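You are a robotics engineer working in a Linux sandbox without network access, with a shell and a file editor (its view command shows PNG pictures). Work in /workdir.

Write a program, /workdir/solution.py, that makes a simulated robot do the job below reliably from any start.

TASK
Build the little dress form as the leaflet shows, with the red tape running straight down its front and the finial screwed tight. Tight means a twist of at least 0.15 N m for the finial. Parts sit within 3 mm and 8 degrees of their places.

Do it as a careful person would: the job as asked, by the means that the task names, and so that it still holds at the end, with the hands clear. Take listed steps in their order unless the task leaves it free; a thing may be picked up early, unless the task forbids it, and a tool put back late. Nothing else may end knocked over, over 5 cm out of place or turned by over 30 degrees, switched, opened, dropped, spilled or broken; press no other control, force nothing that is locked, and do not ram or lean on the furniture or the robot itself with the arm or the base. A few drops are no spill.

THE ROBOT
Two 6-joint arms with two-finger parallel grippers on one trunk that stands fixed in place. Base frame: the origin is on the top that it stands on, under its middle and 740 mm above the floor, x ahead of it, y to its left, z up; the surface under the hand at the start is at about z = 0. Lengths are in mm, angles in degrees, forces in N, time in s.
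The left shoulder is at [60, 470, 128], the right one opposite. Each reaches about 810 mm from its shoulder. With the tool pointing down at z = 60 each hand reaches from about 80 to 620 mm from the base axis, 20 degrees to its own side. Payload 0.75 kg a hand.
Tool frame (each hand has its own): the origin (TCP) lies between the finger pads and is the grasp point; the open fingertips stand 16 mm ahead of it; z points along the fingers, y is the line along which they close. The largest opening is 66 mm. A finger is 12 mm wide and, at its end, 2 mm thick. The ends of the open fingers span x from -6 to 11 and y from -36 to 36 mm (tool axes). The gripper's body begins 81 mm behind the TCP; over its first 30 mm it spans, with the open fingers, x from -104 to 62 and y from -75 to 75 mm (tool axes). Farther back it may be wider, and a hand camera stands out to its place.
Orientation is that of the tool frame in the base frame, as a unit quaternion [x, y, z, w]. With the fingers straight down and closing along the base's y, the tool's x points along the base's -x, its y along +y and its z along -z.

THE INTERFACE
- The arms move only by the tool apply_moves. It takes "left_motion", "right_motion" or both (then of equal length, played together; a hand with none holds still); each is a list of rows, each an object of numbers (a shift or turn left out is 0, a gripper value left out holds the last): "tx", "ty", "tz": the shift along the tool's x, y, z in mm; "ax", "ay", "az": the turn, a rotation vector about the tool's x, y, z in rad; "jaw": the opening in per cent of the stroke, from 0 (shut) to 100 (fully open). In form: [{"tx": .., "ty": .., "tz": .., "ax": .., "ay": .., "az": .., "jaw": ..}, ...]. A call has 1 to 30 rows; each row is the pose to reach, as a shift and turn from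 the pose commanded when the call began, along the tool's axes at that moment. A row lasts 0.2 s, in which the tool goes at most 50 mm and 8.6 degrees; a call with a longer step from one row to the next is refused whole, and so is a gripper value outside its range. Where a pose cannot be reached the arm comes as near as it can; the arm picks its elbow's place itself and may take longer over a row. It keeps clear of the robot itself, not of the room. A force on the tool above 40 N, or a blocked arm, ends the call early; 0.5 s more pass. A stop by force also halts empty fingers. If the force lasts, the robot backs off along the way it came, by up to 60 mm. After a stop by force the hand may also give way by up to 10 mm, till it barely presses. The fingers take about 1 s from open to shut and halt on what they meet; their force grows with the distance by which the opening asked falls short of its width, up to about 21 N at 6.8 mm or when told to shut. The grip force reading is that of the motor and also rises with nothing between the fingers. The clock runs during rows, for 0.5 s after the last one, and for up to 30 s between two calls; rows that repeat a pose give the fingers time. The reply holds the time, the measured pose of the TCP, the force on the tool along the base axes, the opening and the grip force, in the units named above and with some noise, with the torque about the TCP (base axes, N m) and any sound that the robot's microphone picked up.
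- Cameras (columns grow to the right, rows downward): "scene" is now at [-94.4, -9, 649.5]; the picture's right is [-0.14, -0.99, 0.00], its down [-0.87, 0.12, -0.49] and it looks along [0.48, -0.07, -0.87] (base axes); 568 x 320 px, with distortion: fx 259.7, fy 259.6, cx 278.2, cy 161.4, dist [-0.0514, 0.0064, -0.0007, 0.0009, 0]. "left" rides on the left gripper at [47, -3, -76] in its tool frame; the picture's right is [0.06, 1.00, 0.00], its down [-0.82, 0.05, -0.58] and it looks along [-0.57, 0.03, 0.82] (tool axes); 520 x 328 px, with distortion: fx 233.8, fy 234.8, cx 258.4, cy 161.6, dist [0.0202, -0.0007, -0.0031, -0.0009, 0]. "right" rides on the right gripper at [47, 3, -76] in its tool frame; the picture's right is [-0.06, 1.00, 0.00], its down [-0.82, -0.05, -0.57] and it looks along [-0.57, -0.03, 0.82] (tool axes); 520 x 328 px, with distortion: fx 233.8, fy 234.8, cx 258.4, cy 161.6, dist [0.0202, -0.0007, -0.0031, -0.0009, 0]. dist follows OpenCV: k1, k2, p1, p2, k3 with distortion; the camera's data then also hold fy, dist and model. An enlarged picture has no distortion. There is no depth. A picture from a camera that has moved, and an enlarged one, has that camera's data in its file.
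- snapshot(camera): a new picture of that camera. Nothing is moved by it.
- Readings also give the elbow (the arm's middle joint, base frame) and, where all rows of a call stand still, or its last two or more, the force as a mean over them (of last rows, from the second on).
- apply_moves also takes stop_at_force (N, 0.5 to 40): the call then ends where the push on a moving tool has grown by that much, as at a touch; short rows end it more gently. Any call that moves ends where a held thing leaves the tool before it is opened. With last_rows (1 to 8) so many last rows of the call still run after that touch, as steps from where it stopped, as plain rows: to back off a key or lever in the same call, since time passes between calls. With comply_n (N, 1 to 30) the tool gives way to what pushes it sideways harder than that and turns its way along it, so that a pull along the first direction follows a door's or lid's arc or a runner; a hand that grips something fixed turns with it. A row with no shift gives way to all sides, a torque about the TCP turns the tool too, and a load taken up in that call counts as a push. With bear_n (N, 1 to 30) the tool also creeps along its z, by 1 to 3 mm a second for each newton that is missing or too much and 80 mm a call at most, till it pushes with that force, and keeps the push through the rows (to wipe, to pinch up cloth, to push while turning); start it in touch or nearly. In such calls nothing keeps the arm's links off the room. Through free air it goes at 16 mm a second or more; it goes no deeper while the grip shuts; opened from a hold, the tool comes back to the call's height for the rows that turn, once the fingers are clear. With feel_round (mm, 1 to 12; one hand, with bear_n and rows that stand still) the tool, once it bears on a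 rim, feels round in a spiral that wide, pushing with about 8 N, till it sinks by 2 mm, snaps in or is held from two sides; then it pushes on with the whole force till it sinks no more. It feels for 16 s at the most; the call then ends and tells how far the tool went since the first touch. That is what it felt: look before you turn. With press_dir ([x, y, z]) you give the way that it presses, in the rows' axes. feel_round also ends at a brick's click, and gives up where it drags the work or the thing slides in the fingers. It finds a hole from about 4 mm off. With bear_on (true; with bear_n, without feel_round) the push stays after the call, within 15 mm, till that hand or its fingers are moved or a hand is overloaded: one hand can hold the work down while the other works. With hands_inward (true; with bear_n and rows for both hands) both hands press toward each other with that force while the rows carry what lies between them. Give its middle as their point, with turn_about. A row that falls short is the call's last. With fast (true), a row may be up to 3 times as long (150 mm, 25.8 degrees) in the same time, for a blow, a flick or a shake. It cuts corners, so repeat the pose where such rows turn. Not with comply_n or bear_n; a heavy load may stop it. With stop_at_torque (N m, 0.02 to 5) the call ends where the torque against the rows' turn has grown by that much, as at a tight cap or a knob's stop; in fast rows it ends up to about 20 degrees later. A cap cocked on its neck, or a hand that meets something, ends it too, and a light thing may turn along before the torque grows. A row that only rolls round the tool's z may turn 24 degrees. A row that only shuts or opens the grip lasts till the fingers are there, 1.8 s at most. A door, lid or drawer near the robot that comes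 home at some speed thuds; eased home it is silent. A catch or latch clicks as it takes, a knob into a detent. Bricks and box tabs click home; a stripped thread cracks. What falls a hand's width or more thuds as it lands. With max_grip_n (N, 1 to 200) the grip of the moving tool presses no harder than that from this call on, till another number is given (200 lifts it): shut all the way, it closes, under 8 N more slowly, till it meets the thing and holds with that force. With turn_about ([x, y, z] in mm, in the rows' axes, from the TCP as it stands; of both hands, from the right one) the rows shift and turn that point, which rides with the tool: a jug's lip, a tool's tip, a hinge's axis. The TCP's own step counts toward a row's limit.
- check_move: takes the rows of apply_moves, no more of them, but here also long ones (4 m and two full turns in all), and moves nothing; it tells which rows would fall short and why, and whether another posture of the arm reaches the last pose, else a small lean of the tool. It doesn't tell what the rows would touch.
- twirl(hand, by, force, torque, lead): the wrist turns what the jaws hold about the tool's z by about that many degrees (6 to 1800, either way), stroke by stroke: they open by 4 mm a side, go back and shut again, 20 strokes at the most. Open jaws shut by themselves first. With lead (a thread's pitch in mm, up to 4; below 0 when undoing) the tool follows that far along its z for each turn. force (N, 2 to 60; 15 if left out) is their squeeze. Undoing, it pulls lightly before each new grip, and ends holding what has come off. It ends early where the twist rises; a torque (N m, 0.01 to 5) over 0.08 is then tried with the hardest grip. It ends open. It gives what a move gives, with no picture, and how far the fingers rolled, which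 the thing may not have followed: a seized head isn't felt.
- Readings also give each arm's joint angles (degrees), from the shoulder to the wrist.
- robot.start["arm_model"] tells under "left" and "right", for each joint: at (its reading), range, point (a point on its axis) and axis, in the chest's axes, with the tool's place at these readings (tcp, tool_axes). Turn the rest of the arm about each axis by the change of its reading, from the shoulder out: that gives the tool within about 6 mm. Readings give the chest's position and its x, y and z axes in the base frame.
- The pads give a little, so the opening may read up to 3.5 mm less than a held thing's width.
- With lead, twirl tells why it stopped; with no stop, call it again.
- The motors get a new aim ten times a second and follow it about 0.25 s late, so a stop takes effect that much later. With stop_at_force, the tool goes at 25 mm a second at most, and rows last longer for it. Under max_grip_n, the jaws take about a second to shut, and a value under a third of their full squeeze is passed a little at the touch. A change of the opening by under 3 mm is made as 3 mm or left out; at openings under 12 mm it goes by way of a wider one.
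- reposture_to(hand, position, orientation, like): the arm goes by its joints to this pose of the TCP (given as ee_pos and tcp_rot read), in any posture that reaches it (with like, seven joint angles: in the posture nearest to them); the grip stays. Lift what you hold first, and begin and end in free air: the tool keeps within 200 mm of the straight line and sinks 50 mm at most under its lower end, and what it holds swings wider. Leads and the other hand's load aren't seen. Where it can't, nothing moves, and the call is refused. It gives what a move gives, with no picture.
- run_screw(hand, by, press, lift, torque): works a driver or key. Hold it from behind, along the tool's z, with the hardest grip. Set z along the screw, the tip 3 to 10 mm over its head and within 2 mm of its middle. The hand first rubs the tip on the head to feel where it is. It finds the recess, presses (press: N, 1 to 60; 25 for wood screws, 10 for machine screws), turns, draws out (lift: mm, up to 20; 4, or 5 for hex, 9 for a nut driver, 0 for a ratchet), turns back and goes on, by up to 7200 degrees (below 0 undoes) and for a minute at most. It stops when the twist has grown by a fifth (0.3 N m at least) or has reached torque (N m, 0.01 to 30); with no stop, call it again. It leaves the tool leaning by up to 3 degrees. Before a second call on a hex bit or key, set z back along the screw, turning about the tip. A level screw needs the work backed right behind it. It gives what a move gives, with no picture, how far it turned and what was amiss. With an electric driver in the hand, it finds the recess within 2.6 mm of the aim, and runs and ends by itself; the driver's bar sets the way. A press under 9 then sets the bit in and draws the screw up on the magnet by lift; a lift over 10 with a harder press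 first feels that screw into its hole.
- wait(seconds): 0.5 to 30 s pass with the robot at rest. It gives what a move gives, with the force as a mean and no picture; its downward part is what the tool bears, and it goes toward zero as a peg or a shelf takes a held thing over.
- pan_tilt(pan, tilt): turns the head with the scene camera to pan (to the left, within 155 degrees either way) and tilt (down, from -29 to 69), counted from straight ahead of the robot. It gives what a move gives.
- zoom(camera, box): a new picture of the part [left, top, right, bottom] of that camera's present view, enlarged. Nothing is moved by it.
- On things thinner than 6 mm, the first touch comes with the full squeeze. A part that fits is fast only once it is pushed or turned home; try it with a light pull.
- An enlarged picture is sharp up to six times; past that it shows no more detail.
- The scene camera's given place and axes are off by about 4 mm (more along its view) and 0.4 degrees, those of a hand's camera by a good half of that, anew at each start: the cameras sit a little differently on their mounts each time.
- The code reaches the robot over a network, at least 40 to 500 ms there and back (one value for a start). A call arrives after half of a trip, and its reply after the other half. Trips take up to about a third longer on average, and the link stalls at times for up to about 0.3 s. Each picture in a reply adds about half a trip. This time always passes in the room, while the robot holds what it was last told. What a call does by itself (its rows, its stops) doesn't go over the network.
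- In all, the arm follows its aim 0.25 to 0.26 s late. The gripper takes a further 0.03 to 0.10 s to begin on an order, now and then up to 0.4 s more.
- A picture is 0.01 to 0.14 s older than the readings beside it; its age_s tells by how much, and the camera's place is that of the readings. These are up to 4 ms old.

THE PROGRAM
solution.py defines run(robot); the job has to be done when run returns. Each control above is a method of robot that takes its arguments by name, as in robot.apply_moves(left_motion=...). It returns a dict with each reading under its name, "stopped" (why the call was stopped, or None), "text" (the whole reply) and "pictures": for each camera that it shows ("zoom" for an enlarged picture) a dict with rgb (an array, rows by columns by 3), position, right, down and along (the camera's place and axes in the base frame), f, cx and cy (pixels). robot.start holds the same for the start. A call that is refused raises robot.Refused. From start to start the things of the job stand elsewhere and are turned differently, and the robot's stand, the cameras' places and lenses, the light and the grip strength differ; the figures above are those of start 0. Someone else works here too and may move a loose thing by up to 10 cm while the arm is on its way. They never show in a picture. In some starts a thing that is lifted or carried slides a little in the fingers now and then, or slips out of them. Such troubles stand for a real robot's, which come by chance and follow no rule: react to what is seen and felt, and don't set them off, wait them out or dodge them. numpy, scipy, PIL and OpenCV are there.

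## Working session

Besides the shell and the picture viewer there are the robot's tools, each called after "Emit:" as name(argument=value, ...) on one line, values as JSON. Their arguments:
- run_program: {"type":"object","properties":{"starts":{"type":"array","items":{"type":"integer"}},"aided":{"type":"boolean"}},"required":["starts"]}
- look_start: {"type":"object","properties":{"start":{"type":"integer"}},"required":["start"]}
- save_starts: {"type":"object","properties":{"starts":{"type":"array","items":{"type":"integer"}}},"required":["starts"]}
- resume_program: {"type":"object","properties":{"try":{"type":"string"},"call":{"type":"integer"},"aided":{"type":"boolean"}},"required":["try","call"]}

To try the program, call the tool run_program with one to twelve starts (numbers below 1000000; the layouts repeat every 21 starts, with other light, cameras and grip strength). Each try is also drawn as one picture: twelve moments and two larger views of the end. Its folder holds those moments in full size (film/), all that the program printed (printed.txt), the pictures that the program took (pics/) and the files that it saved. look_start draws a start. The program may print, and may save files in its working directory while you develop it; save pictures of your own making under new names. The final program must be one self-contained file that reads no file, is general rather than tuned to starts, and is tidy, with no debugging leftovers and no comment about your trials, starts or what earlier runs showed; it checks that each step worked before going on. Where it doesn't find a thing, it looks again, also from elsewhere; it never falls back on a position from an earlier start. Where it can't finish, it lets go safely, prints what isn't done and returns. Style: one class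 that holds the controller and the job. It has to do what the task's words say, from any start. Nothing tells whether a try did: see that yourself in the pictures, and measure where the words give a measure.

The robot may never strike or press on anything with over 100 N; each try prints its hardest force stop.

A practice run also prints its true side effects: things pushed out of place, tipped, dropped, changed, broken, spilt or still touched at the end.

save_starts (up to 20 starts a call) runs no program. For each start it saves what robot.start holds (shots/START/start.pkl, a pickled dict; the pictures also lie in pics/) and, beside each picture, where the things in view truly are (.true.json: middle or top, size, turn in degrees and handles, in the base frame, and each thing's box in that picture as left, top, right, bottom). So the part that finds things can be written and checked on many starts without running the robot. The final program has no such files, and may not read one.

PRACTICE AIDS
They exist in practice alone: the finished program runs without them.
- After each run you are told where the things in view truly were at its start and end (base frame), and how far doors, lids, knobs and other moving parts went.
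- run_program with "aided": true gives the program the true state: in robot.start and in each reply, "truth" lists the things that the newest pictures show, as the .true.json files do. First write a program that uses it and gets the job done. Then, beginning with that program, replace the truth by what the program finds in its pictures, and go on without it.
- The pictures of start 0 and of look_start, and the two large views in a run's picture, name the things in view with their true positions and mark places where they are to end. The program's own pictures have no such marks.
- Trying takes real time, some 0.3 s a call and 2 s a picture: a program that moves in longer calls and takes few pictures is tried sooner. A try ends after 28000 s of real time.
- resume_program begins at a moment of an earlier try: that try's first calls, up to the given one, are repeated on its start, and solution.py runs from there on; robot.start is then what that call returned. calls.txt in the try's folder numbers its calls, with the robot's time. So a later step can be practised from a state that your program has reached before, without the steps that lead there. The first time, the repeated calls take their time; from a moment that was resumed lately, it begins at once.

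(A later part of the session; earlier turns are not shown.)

View /workdir/runs/061_start420/film.png

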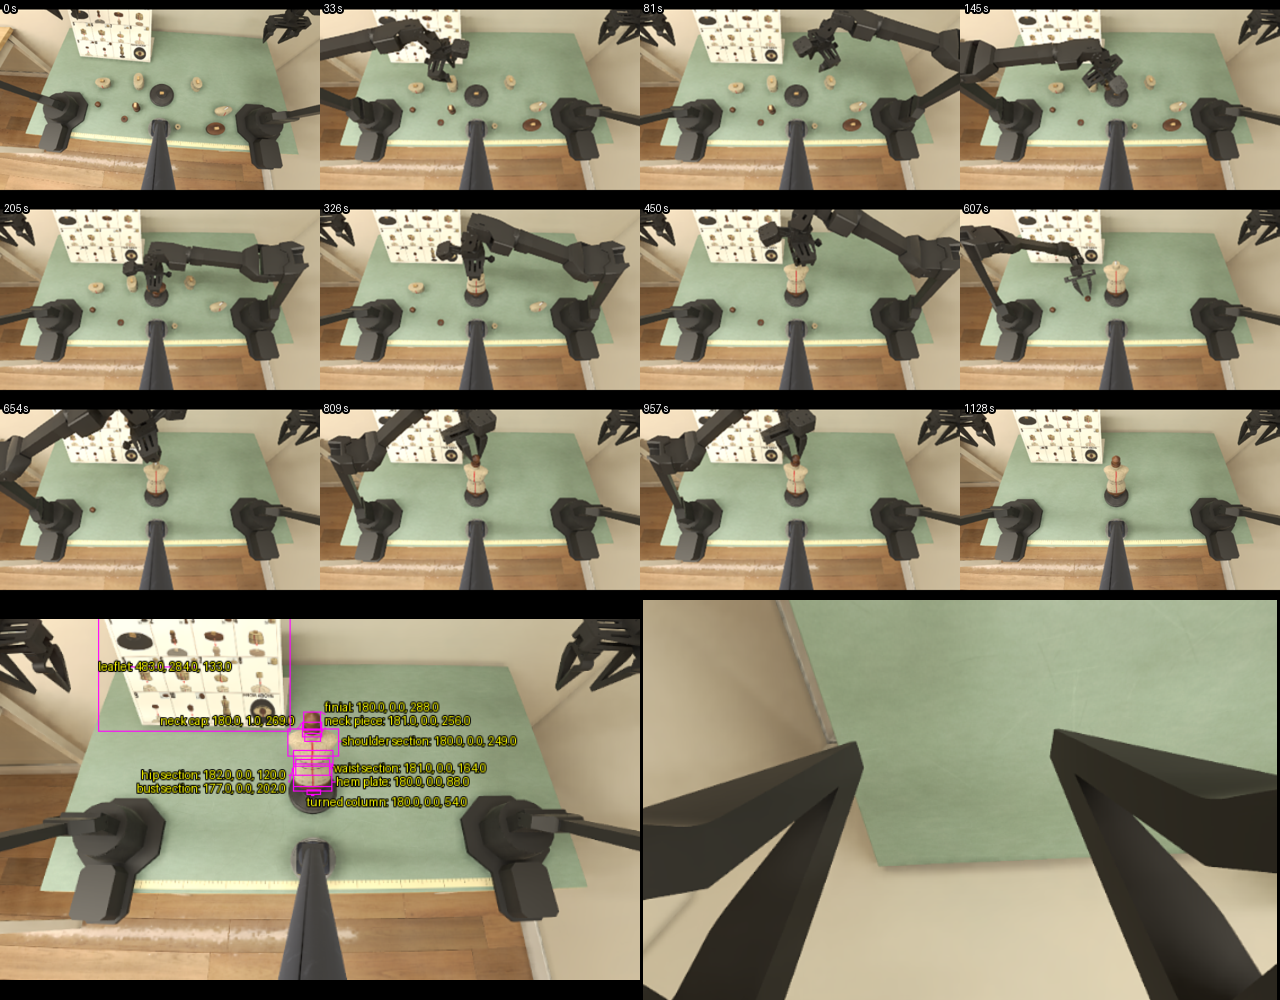

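```bash
cd /workdir; sed -n 1358,1372p solution.py; cat runs/061_start420/printed.txt; for s in 420 427 428; do echo == $s; python - <<E
import itertools
L=[l.split() for l in open('runs/061_start$s/calls.txt') if l.strip()]
print([l for l in L if len(l)>4][:5])
ab={'apply_moves':'m','snapshot':'s','zoom':'z','check_move':'C','pan_tilt':'P','wait':'w','twirl':'T','reposture_to':'R'}
out='';
for l in L:
    if l[3]=='check_move': out+=f'\n{l[0]}@{l[1]} '
    out+=ab.get(l[3],'?')
print(out)
E
done; ls runs/061_start427/pics | wc -l; ls runs/061_start427/pics | head -5; ls runs/061_start427/pics | tail -5
```

```text
        del self.stored[name]

    def find_front(self):
        """The form is to face the way that the leaflet faces."""
        for pan, tilt in ((0, 50), (0, 68), (45, 55), (-45, 55), (110, 68), (-110, 68), (150, 68), (-150, 68)):
            view = self.aim_head(pan, tilt)
            leaflet = find_leaflet(view, self.camera("scene"), materials(view))
            if leaflet is not None:
                self.furniture += leaflet_prisms(leaflet)
                self.front = -leaflet[:3, 1]
                return
        raise Setback("the leaflet was not found")

    def known_pixels(self, view):
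        """Where the known parts show in a view; of the foot only the tenon counts, as a part may lie on it."""
The dress form is built, its finial tightened with 0.23 N m.
== 420
[]
mmmmPsPsszzzzzzzzzzzzzzmsmsmmsmmsmsmsmsmmsmmsmmsmsmsmsmsm
58@123.2 Cmsmsmsmmmmmmsmmszmszmmmmmmmmmmmmsmmmmmsmm
100@178.1 Cmsmsmsmmmmmmsmmszmszmmmmmmmmmmszmmmmmmmmmmmsmmmmmsmm
153@241.8 Cmsmsmsmmmmmmsmmszmszmmmmmmmmmmmmsmmmmmsm
194@294.3 Cmmsmsmsmmmmmmsmmszmszmmmmmmmmmmmmsmmmmmsmm
237@352.2 Cmsmsmsmmmmmmsmmszmszmmmmmmmmmmmmsmmmmmsmmms
281@408.2 Cmmsmsmsmmmmmmsmmszmszmmmmmmmmmmmmsmmmmms
322@457.4 Cmmsmsmsmmmmmmsmmmszmszmmmmmmmmmmmmmmmmmmmmsmmmmmsmm
374@520.4 CmmsmsmmmzzzzPszzsz
393@548.3 Cmsmsmmmzzzz
405@570.5 CmsmsmsmmmmmmsmmmsmmmmmmmmmmmmPszzsz
441@622.1 Cmsmsmsmmmmmmsmmmmszmszmmmmmmmmmmmmmmmsmmmmms
486@677.7 Cmmsmsmsmmmmmmsmmmszmszmmmmmmmmmmmmmmmsmmmmszmmmsmmmmmmmsmmmmmmmmsmmmmmmmsmmmmmmmmmsmmmmmmmmsmmmmmmmsmmmmmmmsmmmmmmmmsmmmmmmmsmmmmmmmsmmmmmmmsmmmmmmmsmmmmmmmsmmmmmmmsmmmmmmmszmmmwwmwwmwwmwwmwwmwwmwwmwwmwwmmszmmmmmmmmmzz
== 427
[]
mmmmPsPsszzzzzzzzzzzzzzmsmsmmsmmsmmsmsmsmmsmmsmmsmmsmsmsms
59@121.5 Cmsmsmsmmmmmmsmmmszmszmmmmmmmmmmmmsmmmmms
100@173.6 CmsmsmmzzzzzzzzzzPszzsz
123@193.8 Cmmmsmsmsmmmmmmmsmmmszmszmmmmmmmmmmmmsmmmmmsmm
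169@255.1 Cmmsmsmsmmmmmmsmmszmszmmmmmmmmmmmmsmmmmmsmm
212@313.0 Cmsmsmsmmmmmmsmmszmszmmmmmmmmmmmmsmmmmmsm
253@365.5 Cmsmsmsmmmmmmsmmszmszmmmmmmmmmmmmsmmmmmsmm
295@426.6 Cmmsmsmsmmmmmmsmmmszmszmmmmmmmmmmszmmmmmmmmmmmsmmmmms
348@493.1 Cmmsmsmsmmmmmmsmmszmszmmmmmmmmmmmmmmmmmmmmsmmmmmsmm
399@557.5 Cmsmsmsmmmmmmsmmszmszmmmmmmmmmmmmmmmsmmmmms
442@610.2 Cmmmsmsmsmmmmmmsmmszmszmmmmmmmmmmmmmmsmmmmmszmmmsmmmmmmmsmmmmmmmsmmmmmmmsmmmmmmmmsmmmmmmmmmmsmmmmmmmmmmsmmmmmmmmsmmmmmmmmmsmmmmmmmsmmmmmmmsmmmmmmmsmmmmmmmsmmmmmmmsmmmmmmmszmmmmmmwwmwwmwwmwwmwwmwwmwwmwwmwwmwwmwwmwwmwwmmmmmsmmmmmmmszmmmmmwwmwwmwwmwwmwwmwwmwwmwwmwwmwwmwwmwwmwwmmmmmsmmmmmmmszmmmmmmwwmwwmwwmwwmwwmwwmwwmwwmwwmwwmwwmwwmwwmmmmmsmmmmmmmmszmmmmwwmwwmwwmwwmwwmwwmwwmwwmwwmwwmwwmwwmwwmmmmmsmmmmmmmsmmmmmmmmszmmmmwwmwwmwwmwwmwwmwwmwwmwwmwwmwwmwwmwwmwwmmmmmsmmmmmmmszmmmmwwmwwmwwmwwmwwmwwmwwmwwmwwmmszmszmmmmmmmmmmzz
== 428
[]
mmmmPsPsszzzzzzzzzzzzzzmsmmsmmsmmmsmmsmsmsmmsmmsmmsmmmsmsmsmmsm
64@165.3 Cmsmsmsmmmmmmsmszmszmmmmmmmmmmmmsmmmmmsmm
105@220.2 CmsmsmsmmmmmmmmsmmmmmmmzzzzzzzzzzPszzszzzzzzzPszsz
155@295.0 Cmsmsmsmmmmmmsmmmszmszmmmmmmmmmmmmsmmmmmsm
197@352.8 CmmsmsmsmmmmmmsmmmmmmmzzzzzPszzPszzPszzzPszzszms
245@416.8 Cmsmsmsmmmmmmsmmszmszmmmmmmmmmmmmsmmmmmsmm
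287@478.0 Cmmsmsmsmmmmmmsmmmszmszmmmmmmmmmmmmsmmmmmsmm
331@546.4 Cmsmsmsmmmmmmsmmszmszmmmmmmmmmmmsmmmmmsmm
372@603.4 Cmsmsmsmmmmmmsmmszmszmmmmmmmmmmmmsmmmmms
412@659.9 Cmmsmsmsmmmmmmsmmmszmszmmmmmmmmmmmmmmmmmmmmsmmmmmsmmm
465@730.7 Cmsmsmsmmmmmmsmmszmszmmmmmmmmmmmmmmmsmmmmmsmm
510@797.2 Cmmmsmsmsmmmmmmmsmmmszmszmmmmmmmmmmmmmmmsmmszmmmsmmmmmmmsmmmmmmmmsmmmmmmmmmsmmmmmmmmsmmmmmmmsmmmmmmmmmmsmmmmmmmsmmmmmmmmmsmmmmmmmmsmmmmmmmsmmmmmmmmsmmmmmmmmmmsmmmmmmmmsmmmmmmmmsmmmmmmmmsmmmmmmmmsmmmmmmmszmmmmmwwmwwmwwmwwmwwmwwmwwmmszmszmmmmmmmmmzz
364
000_left.json
000_left.png
000_right.json
000_right.png
000_scene.json
961_right.png
969_right.json
969_right.png
970_zoom.json
970_zoom.png
```

View /workdir/runs/061_start427/film.png

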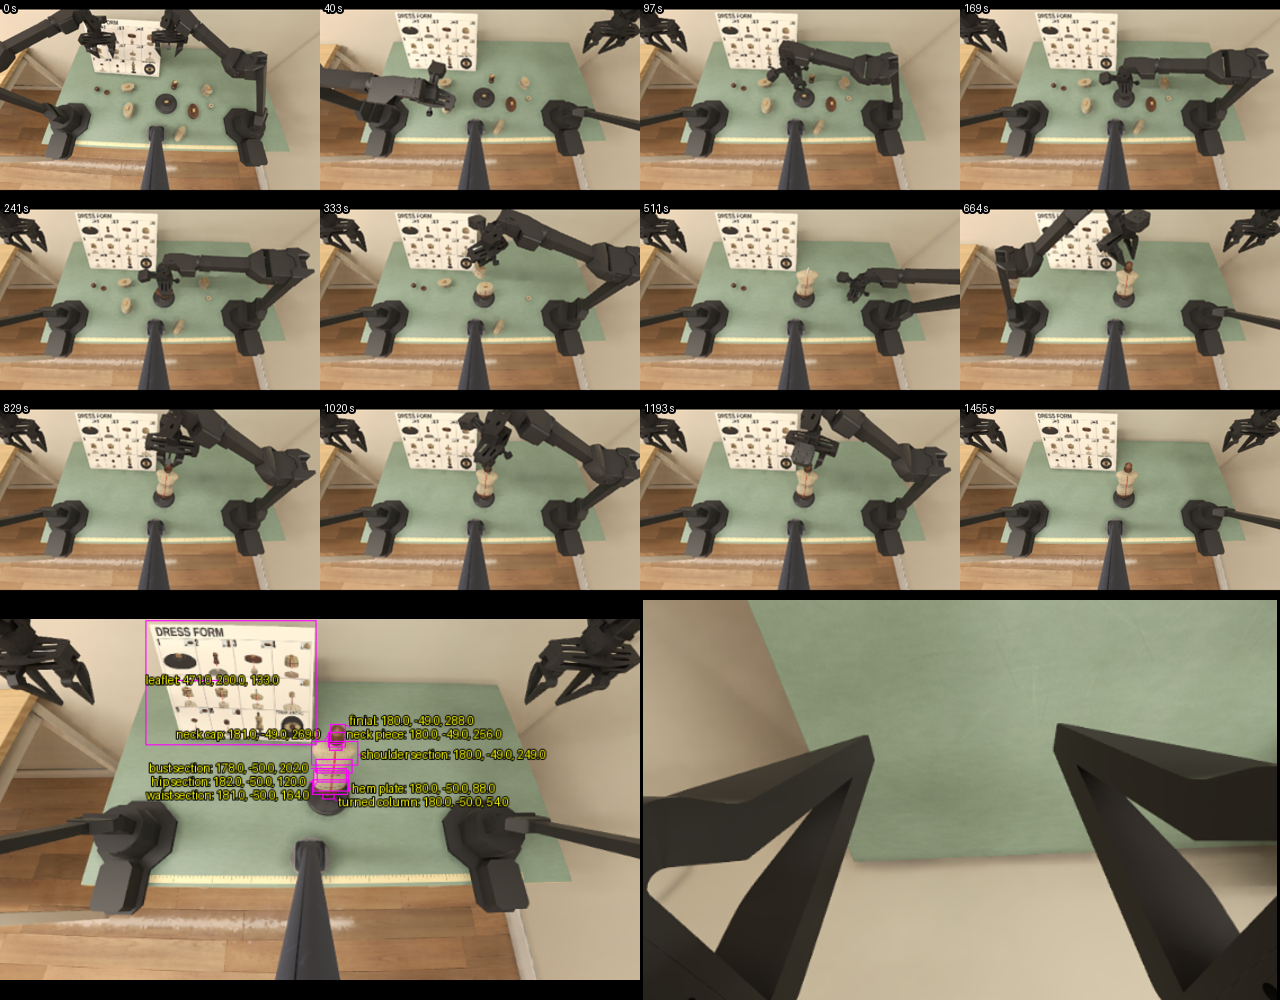

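```bash
cd /workdir; ls runs/061_start420/pics/*.png | sed 's/.*\///' | awk -F_ '$1>=372 && $1<=470' | tr '\n' ' '; echo; ls runs/061_start428/pics/*.png | sed 's/.*\///' | awk -F_ '$1>=100 && $1<=260' | tr '\n' ' '; echo; cat dev/src/h_screw.py
```

```text
376_right.png 380_right.png 381_zoom.png 383_right.png 384_zoom.png 406_right.png 412_right.png 419_left.png 421_left.png 425_zoom.png 426_zoom.png 427_zoom.png 428_zoom.png 430_scene.png 431_zoom.png 432_zoom.png 433_scene.png 434_zoom.png 437_left.png 439_left.png 443_zoom.png 444_zoom.png 445_zoom.png 446_zoom.png 449_left.png 452_left.png 454_left.png 461_left.png 465_left.png 
100_left.png 101_zoom.png 103_left.png 104_zoom.png 118_left.png 125_left.png 131_right.png 133_right.png 135_right.png 145_right.png 154_zoom.png 155_zoom.png 156_zoom.png 158_zoom.png 159_zoom.png 160_zoom.png 161_zoom.png 162_zoom.png 163_zoom.png 164_zoom.png 166_scene.png 167_zoom.png 168_zoom.png 169_scene.png 170_zoom.png 171_zoom.png 172_zoom.png 174_zoom.png 175_zoom.png 176_zoom.png 177_zoom.png 179_scene.png 180_zoom.png 181_scene.png 182_zoom.png 185_right.png 187_right.png 189_right.png 197_right.png 201_right.png 202_zoom.png 205_right.png 206_zoom.png 219_right.png 226_right.png 232_left.png 234_left.png 236_left.png 243_left.png 252_zoom.png 253_zoom.png 254_zoom.png 255_zoom.png 256_zoom.png 258_scene.png 259_zoom.png 260_zoom.png 

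    # -------------------------------------------------------------- screwing the finial
    def at_finial(self, azimuth, lean, rise=0.0):
        """The tool pose with the fingers on either side of the finial, well clear of the cap."""
        return shift(*self.seat("finial")[:3, 3] + (0, 0, 13.5 + rise)) @ tool_turn(azimuth, lean) @ shift(*-PAD)

    def azimuth(self, plan):
        """Where the hand stands round the rod, counted like the plan's angles."""
        return plan.middle + wrap(heading(self.tool(plan.hand) @ turn(2, np.pi / 2)) - np.pi / 2 - plan.middle)

    def stroke_plan(self):
        """The hand and lean that can turn the finial farthest in one stroke, with that stroke's middle and span."""
        prisms, azimuths, plans = self.things(but=ROUND), np.arange(144) * -5 * DEG, []
        for hand in HANDS:
            for lean in np.arange(-30, 31, 5) * DEG:
                run = np.array([self.posture(hand, self.at_finial(azimuth, lean, 4)) for azimuth in azimuths])
                good = [within_limits(q, 8 * DEG) for q in run] & (self.room(hand, run, prisms, 50) > 10)
                for first in range(72):
                    stroke = run[first:first + np.argmin(np.append(good[first:first + 35], False))]
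                    if len(stroke) > 12 and abs(np.diff(stroke, axis=0)).max() < 1:
                        span, bend = (len(stroke) - 1) * 5 * DEG, stroke[:, 2].mean() - LOWEST[2]
                        merit = span - 2 * abs(lean) - 2 * np.exp(-bend / (12 * DEG)) - 0.1 * abs(stroke[:, 5].mean())
                        plans.append(Record(merit=merit, hand=hand, lean=lean, span=span,
                                            middle=azimuths[first] - span / 2))
        if not plans:
            raise Setback("no hand can turn the finial")
        return max(plans, key=lambda plan: plan.merit)

    def circle(self, plan, start, end, rise=-1.0, **options):
        """Carries the fingers round the rod, bearing down lightly unless raised; True if the torque ended that."""
        return self.sweep(plan.hand, lambda azimuth: self.at_finial(azimuth, plan.lean, rise), start, end,
                          rise > 0, **options)

    def watch_top(self, hand, from_head=True):
        """Looks where the top of the form stands."""
        def shows_top(view):
            seen = [self.measure(view, name) for name in ("shoulder", "neck", "cap")]
            return self.track(view, "finial", spread(1, 1.5, 1, 0)), any(seen)

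        finial, rest = shows_top(self.take(hand))
        if from_head or not (finial and rest):
            again = shows_top(self.close_up(self.middle("neck"), 110))
            finial, rest = finial or again[0], rest or again[1]
        if not (finial and rest and self.sits("finial")):
            raise Setback("the top of the form is not where it was")

    def straddle(self, plan):
        """Brings the open fingers down on either side of the finial."""
        self.park(other_hand(plan.hand))
        self.set_jaws(plan.hand, 66)
        self.travel(plan.hand, self.posture(plan.hand, self.at_finial(plan.middle, plan.lean, 22)))
        self.watch_top(plan.hand)
        self.glide(plan.hand, self.at_finial(plan.middle, plan.lean, 4), 5)
        self.set_jaws(plan.hand, FINIAL_GRIP + 17)

    def pinch(self, plan, azimuth):
        """Takes a new grip on the finial; from there the hand draws it over the middle of the foot."""
        self.circle(plan, self.azimuth(plan), azimuth, 3)
        self.watch_top(plan.hand, from_head=self.snug)
        for _ in range(4):
            if norm(self.trim(plan.hand, PAD, carry(self.at_finial(azimuth, plan.lean), PAD))) < 1.2:
                break
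        self.set_jaws(plan.hand, 0)
        if abs(self.arms[plan.hand].opening - FINIAL_GRIP) > 1.0:
            raise Setback("the fingers do not sit on the finial")
        self.expect_stack()

    def run_down(self, plan):
        """Screws the finial on by one stroke, which ends early where it gets snug."""
        start = plan.middle + plan.span / 2
        self.pinch(plan, start)
        stopped = self.circle(plan, start, start - plan.span, stop_at_torque=0.07)
        self.expect_stack(-SLACK, start - self.azimuth(plan))
        self.snug = stopped and self.off_seat("finial")[2] < 1.5

    def twist_felt(self, hand):
        """The torque with which the hand turns the finial, without the wrist's own friction."""
        moments = [self.reply[hand + "_moment"]]
        moments += [self.read(self.robot.wait(seconds=0.5))[hand + "_moment"] for _ in range(2)]
        axis = self.tool(hand)[:3, 2]
        return (np.mean(moments, axis=0) @ axis + WRIST_FRICTION) / axis[2]

    def wrench(self, plan):
        """Turns the snug finial on by small steps, until the torque is ample or the fingers slip."""
        arm, azimuths = self.arms[plan.hand], plan.middle + np.append(21, np.arange(15, -22, -3)) * DEG
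        self.pinch(plan, azimuths[0])
        felt, peak, opening = [0.0], 0.0, arm.opening
        for start, end in zip(azimuths, azimuths[1:]):
            self.circle(plan, start, end)
            felt.append(self.twist_felt(plan.hand))
            peak = max(peak, np.mean(felt[-2:]))
            if peak > AMPLE or (peak > 0.13 and felt[-1] < peak - 0.04) or arm.opening < opening - 0.7:
                break
        self.snug = peak > 0.08
        self.torques += [peak] * int(self.snug)
        self.circle(plan, end, end + max(felt[-1], 0.02) / STACK_STIFFNESS)
        self.expect_stack(-SLACK)

    def tight_enough(self):
        """Whether to stop tightening; the more often that was tried, the less margin is asked."""
        wanted = ENOUGH if len(self.torques) < 4 else TIGHT + 0.015 if len(self.torques) < 8 else 0
        return max(self.torques, default=0) > wanted

    def twist_of(self, name):
        """How far a part is turned from the line of the foot's tenon."""
        return wrap(2 * (heading(self.place(name)) - heading(self.place("foot")))) / 2

    def straighten(self, plan):
        """Turns the wound-up form back by its finial, within the slack of the tenons, until the tape is in line."""
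        for _ in range(4):
            now = self.azimuth(plan)
            self.circle(plan, now, now - self.twist_of("shoulder"))
            self.expect_stack(0)
            self.watch_top(plan.hand)
            if abs(self.twist_of("shoulder")) < 1.5 * DEG:
                break
        self.straight = True

    def tighten(self):
        """Screws the finial down stroke by stroke, tightens it and turns the form straight again."""
        plan = self.stroke_plan()
        self.straddle(plan)
        self.snug = self.snug or self.off_seat("finial")[2] < 0.7
        if self.tight_enough():
            self.pinch(plan, plan.middle)
        else:
            for _ in range(int(2.5 * THREAD / PITCH * 2 * np.pi / plan.span) + 8):
                (self.wrench if self.snug else self.run_down)(plan)
                if self.tight_enough():
                    break
                self.let_go(plan.hand)
            else:
                raise Setback("the finial does not get tight")
        self.straighten(plan)
        self.let_go(plan.hand)
```

```bash
cd /workdir; cat dev/src/f_job.py
```

```text
    def is_parked(self, hand):
        arm = self.arms[hand]
        return arm.parked is not None and abs(arm.q - arm.parked).max() < 3 * DEG

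    def park(self, hand):
        arm = self.arms[hand]
        if not self.is_parked(hand):
            self.travel(hand, self.posture(hand, shift(260, arm.shoulder[1], 300) @ FINGERS_DOWN))
            arm.parked = arm.q

    def clear_view(self):
        """Takes the hands aside by a way that is free wherever the parts and the leaflet stand."""
        for hand, arm in self.arms.items():
            (x, y, z), side = self.tool(hand)[:3, 3], np.sign(arm.shoulder[1])
            self.glide(hand, shift(min(x, 290), side * max(side * y, 150), max(z, 230)) @ FINGERS_DOWN, 30)
        for hand in HANDS:
            self.park(hand)

    def viewpoints(self, hand, point, distances, slants, azimuths=(-np.pi, np.pi)):
        """Postures from which the hand's camera sees the point, the nearest first."""
        draw, arm = self.random.uniform, self.arms[hand]
        found = [self.posture(hand, self.eye_pose(hand, point, draw(*distances), draw(*azimuths),
                                                  draw(*slants) * DEG)) for _ in range(80)]
        found = np.array([q for q in found if within_limits(q, 4 * DEG)]).reshape(-1, 6)
        room = self.room(hand, found, self.things(), load=self.load_of(hand))
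        found = found[room > (25 if arm.calibrated else 50)]
        return found[np.argsort(norm((found - arm.q) * [2, 2, 2, 2, 2, 1], axis=1))]

    def hover(self, point, distances, slants, azimuths=(-np.pi, np.pi)):
        """Brings the camera of a free hand to see a point; gives that hand, or None."""
        for hand in sorted(HANDS, key=lambda hand: norm(self.arms[hand].shoulder - point)):
            choice = self.viewpoints(hand, point, distances, slants, azimuths)
            if len(choice) and not self.arms[hand].load:
                self.park(other_hand(hand))
                self.travel(hand, choice[0])
                return hand

    # -------------------------------------------------------------- finding things
    def missing(self):
        return [name for name in PARTS if name not in self.stored]

    def unstack(self, name):
        """No longer counts a part, nor those above it, as built in."""
        if name in self.stack:
            del self.stack[self.stack.index(name):]
            self.snug = self.straight = False
            self.torques = []

    def forget(self, name):
        self.last_seen = self.middle(name)
        self.unstack(name)
        self.tape.pop(name, None)
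        del self.stored[name]

    def find_front(self):
        """The form is to face the way that the leaflet faces."""
        for pan, tilt in ((0, 50), (0, 68), (45, 55), (-45, 55), (110, 68), (-110, 68), (150, 68), (-150, 68)):
            view = self.aim_head(pan, tilt)
            leaflet = find_leaflet(view, self.camera("scene"), materials(view))
            if leaflet is not None:
                self.furniture += leaflet_prisms(leaflet)
                self.front = -leaflet[:3, 1]
                return
        raise Setback("the leaflet was not found")

    def known_pixels(self, view):
        """Where the known parts show in a view; of the foot only the tenon counts, as a part may lie on it."""
        mask = np.zeros(view.size[::-1], bool)
        for name in self.stored:
            T = inv(self.camera(view.camera)) @ self.place(name)
            if T[2, 3] > 80:
                mask |= grown(silhouette(view, SOLIDS[name][name == "foot":], T), 2 * view.f / T[2, 3])
        return mask

    def adopt(self, view, name, T):
        """Takes in a part newly seen at pose T; a low one that touches no other rests on the table."""
        balls, eye = part_balls(name), self.camera(view.camera)
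        others = [found for other in self.stored for found in part_prisms(other, self.place(other))]
        alone = not others or gaps(np.c_[carry(T, balls[:, :3]), balls[:, 3] - 2], others).min() > 0
        self.assume(name, T, 0)
        self.rebase(name, lambda x: self.camera(view.camera, x) @ inv(eye) @ T, (view.camera,))
        self.loosen(SLOTS[name], spread(8, 8, 6, 4))
        if not self.measure(view, name):
            self.forget(name)
        elif alone and T[2, 2] > np.cos(6 * DEG) and abs(T[2, 3]) < 8:
            self.learn(lambda x: self.place(name, x)[2, [0, 1, 3]], (name,), np.diag([0.002, 0.002, 0.1]) ** 2)
        elif alone and lowest(name, T) < 10:
            self.learn(lambda x: np.array([lowest(name, self.place(name, x))]), (name,), np.eye(1))

    def inspect(self, camera, point):
        """An enlarged picture of a place with the camera's pose and what the pixels show; None if out of view."""
        box = self.box(camera, point, 150)
        if box:
            view = self.take(camera, box)
            self.furnish(view)
            return view, self.camera(camera), materials(view)

    def vacant(self, point):
        return all(norm(self.middle(name) - point) > 16 for name in self.stored)

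    def overlaps(self, name, T):
        """Whether a part at pose T would reach into one that is known."""
        return any(inside(SOLIDS[other][0], carry(inv(self.place(other)) @ T, SOLIDS[name][0].points), 3).mean() > 0.04
                   for other in self.stored)

    def identify(self, camera, point):
        """Looks closely at a place, and takes in the missing part that lies there, if any."""
        def likeliest(ways, *rivals):
            found = [fit_on_table(*sight, name, point, ways(name), known) for name in self.missing()]
            return max([*rivals, *found], key=lambda guess: guess.score)

        sight, few = self.inspect(camera, point), len(self.missing()) <= 3
        if not sight:
            return
        known = self.known_pixels(sight[0])
        best = likeliest(lambda name: RESTING[name][:1])
        if few or best.score < 0.65:
            best = likeliest(lambda name: RESTING[name][1:], best)
        if few and 0.25 < best.score < 0.75:
            best = likeliest(leaning_poses, best)
        if best.score > 0.58 and not self.overlaps(best.name, best.pose):
            self.adopt(best.view, best.name, best.pose)

    def seek_on_stack(self, camera):
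        """Looks for the parts that come next on the stack; where one is found, those under it must be seated."""
        self.count_stack()
        found = []
        for name in PARTS[len(self.stack):] if self.stack else ():
            sight = name not in self.stored and self.inspect(camera, carry(self.seat(name), middle_of(name)))
            if not sight:
                break
            found.append(fit_on_seat(*sight, name, self.seat(name), self.known_pixels(sight[0])))
            self.rebase(name, lambda x: self.seat(name, x), (BEARER[name],))
            self.loosen(SLOTS[name], SEATED)
        if found:
            best = max(found, key=lambda guess: guess.score)
            for guess in found:
                if best.score < 0.6 or PARTS.index(guess.name) >= PARTS.index(best.name):
                    del self.stored[guess.name]
            if best.score >= 0.6:
                self.adopt(best.view, best.name, best.pose)
                self.count_stack()

    def lookouts(self, hands_first):
        """Brings a camera to one place after the other, and names it each time."""
        head = [(0, 68), (0, 50), (40, 62), (-40, 62), (100, 68), (-100, 68)]
        spots = [(x, y, 0) for x in (200, 40, 340) for y in (0, 170, -170, 340, -340)]
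        for pan, tilt in [] if hands_first else head:
            self.aim_head(pan, tilt)
            yield "scene"
        for spot in sorted(spots, key=lambda spot: norm(spot - self.last_seen)):
            hand = self.hover(np.array(spot), (270, 330), (5, 30))
            if hand:
                yield hand

    def survey(self, hands_first=False):
        """Finds the parts whose places are not known."""
        lookouts = self.lookouts(hands_first)
        while self.missing():
            camera = next(lookouts, None)
            if camera is None:
                raise Setback("not found: " + ", ".join(self.missing()))
            self.seek_on_stack(camera)
            view = self.take(camera)
            points = blobs(view, self.camera(camera), materials(view), self.known_pixels(view))
            for point in points[:2 * len(self.missing()) + (4 if "foot" in self.stored else 16)]:
                if self.missing() and self.vacant(point):
                    self.identify(camera, point)
        self.count_stack()

    def review(self):
        """Checks from the head that the loose parts and the top of the stack are where they were."""
        def look(name, doubt):
            return self.track(self.close_up(self.middle(name), 150 if name == "foot" else 110), name, doubt)

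        if self.stack[1:]:
            look("foot", spread(3, 0.1, 0.05, 0.1))
            self.expect_stack()
            self.seek_on_stack("scene")
        loose = [name for name in self.stored if name not in self.stack and not self.holder(name)]
        for name in loose + self.stack[::-1]:
            found = look(name, spread(1.5, 1, 1.5, 3))
            if found is False:
                for gone in self.pile()[self.pile().index(name):] if name in self.stack else [name]:
                    self.forget(gone)
            elif found and name in self.stack:
                if self.sits(name):
                    return
                self.unstack(name)

    def calibrate(self, hand):
        """Looks at the foot and its neighbours from many sides, which shows the arm's errors."""
        arm = self.arms[hand]
        self.park(other_hand(hand))
        for _ in range(12):
            foot = self.place("foot")[:3, 3]
            spot = foot + (len(arm.used) % 2) * 0.35 * (arm.shoulder - foot) * [1, 1, 0]
            choice = self.viewpoints(hand, spot, (200, 320), (5, 50))
            if not len(choice):
                continue
            apart = [norm((choice - q) * [2, 2, 2, 2, 2, 1], axis=1) for q in arm.used]
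            self.travel(hand, choice[np.min(apart, axis=0).argmax() if apart else 0])
            view = self.take(hand)
            near = sorted(self.stored, key=lambda name: (name != "foot", -SOLIDS[name][0].high[0]))
            if any([self.measure(view, name) for name in near]):
                arm.used.append(arm.q)
                arm.calibrated = len(arm.used) >= 3
            if len(arm.used) >= 7:
                return
        raise Setback(f"the {hand} hand's camera does not make out the parts")

    def keep_in_sight(self, hand, name):
        """Measures a part from a hand; where the hand sees that it is gone, it counts as missing."""
        found = self.track(self.take(hand), name, LOOSE)
        if found is False:
            self.forget(name)
            raise Setback(f"the {name} is not where it was")
        return found

    def find_tape(self, name):
        """Looks at a section from its front or back until it is clear where the tape is."""
        for attempt in range(6):
            if name in self.tape:
                return
            azimuth = heading(self.place(name)) + (0.5 + attempt) * np.pi
            hand = self.hover(self.middle(name), (150, 260), (35, 65), (azimuth - 0.7, azimuth + 0.7))
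            if hand:
                self.keep_in_sight(hand, name)
        if name not in self.tape:
            raise Setback(f"the tape of the {name} was not seen")
```

```bash
cd /workdir; f=$(ls runs/061_start420/pics/*.png | awk -F/ '{split($4,a,"_"); if (a[1]>=449 && a[1]<=500) print}'); echo $f | tr ' ' '\n' | sed 's/.*\///' | tr '\n' ' '; cat dev/mont.py; python dev/mont.py 4 0.7 $f; cp pics/t.png pics/t420.png; f=$(for n in 131_right 135_right 145_right 154_zoom 166_scene 181_scene 185_right 189_right 232_left 236_left 243_left 258_scene; do echo runs/061_start428/pics/$n.png; done); python dev/mont.py 4 0.7 $f $(ls runs/061_start428/pics/*.png | awk -F/ '{split($4,a,"_"); if (a[1]>=270 && a[1]<=290 && $4 !~ /zoom/) print}' | head -4); cp pics/t.png pics/t428.png; sed -n 405,440p runs/061_start420/calls.txt | awk '{printf "%s:%s:%s ", $1,$2,substr($4,1,2)}'
```

```text
449_left.png 452_left.png 454_left.png 461_left.png 465_left.png 480_scene.png 481_zoom.png 482_zoom.png 483_scene.png 484_zoom.png 487_left.png 489_left.png 491_left.png 498_left.png import cv2,numpy as np,sys,glob
def mont(ims,cols,out,scale=1):
    h=max(i.shape[0] for i in ims); w=max(i.shape[1] for i in ims)
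    ims=[np.pad(i,((0,h-i.shape[0]),(0,w-i.shape[1]),(0,0))) for i in ims]
    while len(ims)%cols: ims.append(np.zeros_like(ims[0]))
    m=np.vstack([np.hstack(ims[i:i+cols]) for i in range(0,len(ims),cols)])
    if scale!=1: m=cv2.resize(m,None,fx=scale,fy=scale,interpolation=cv2.INTER_AREA if scale<1 else cv2.INTER_CUBIC)
    cv2.imwrite(out,m)
if __name__=='__main__':
    mont([cv2.imread(f) for f in sys.argv[3:]],int(sys.argv[1]),'/workdir/pics/t.png',float(sys.argv[2]))
405:570.5:ch 406:574.2:ap 407:574.2:sn 408:576.5:ap 409:576.5:sn 410:578.3:ap 411:578.4:sn 412:579.6:ap 413:580.6:ap 414:581.5:ap 415:582.5:ap 416:583.9:ap 417:586.2:ap 418:586.3:sn 419:593.4:ap 420:597.4:ap 421:599.1:ap 422:599.2:sn 423:600.2:ap 424:601.2:ap 425:602.1:ap 426:603.1:ap 427:604.1:ap 428:605.0:ap 429:605.8:ap 430:606.9:ap 431:608.1:ap 432:609.5:ap 433:611.6:ap 434:618.0:ap 435:619.1:pa 436:619.1:sn 437:619.2:zo 438:619.3:zo 439:619.8:sn 440:620.0:zo 
```

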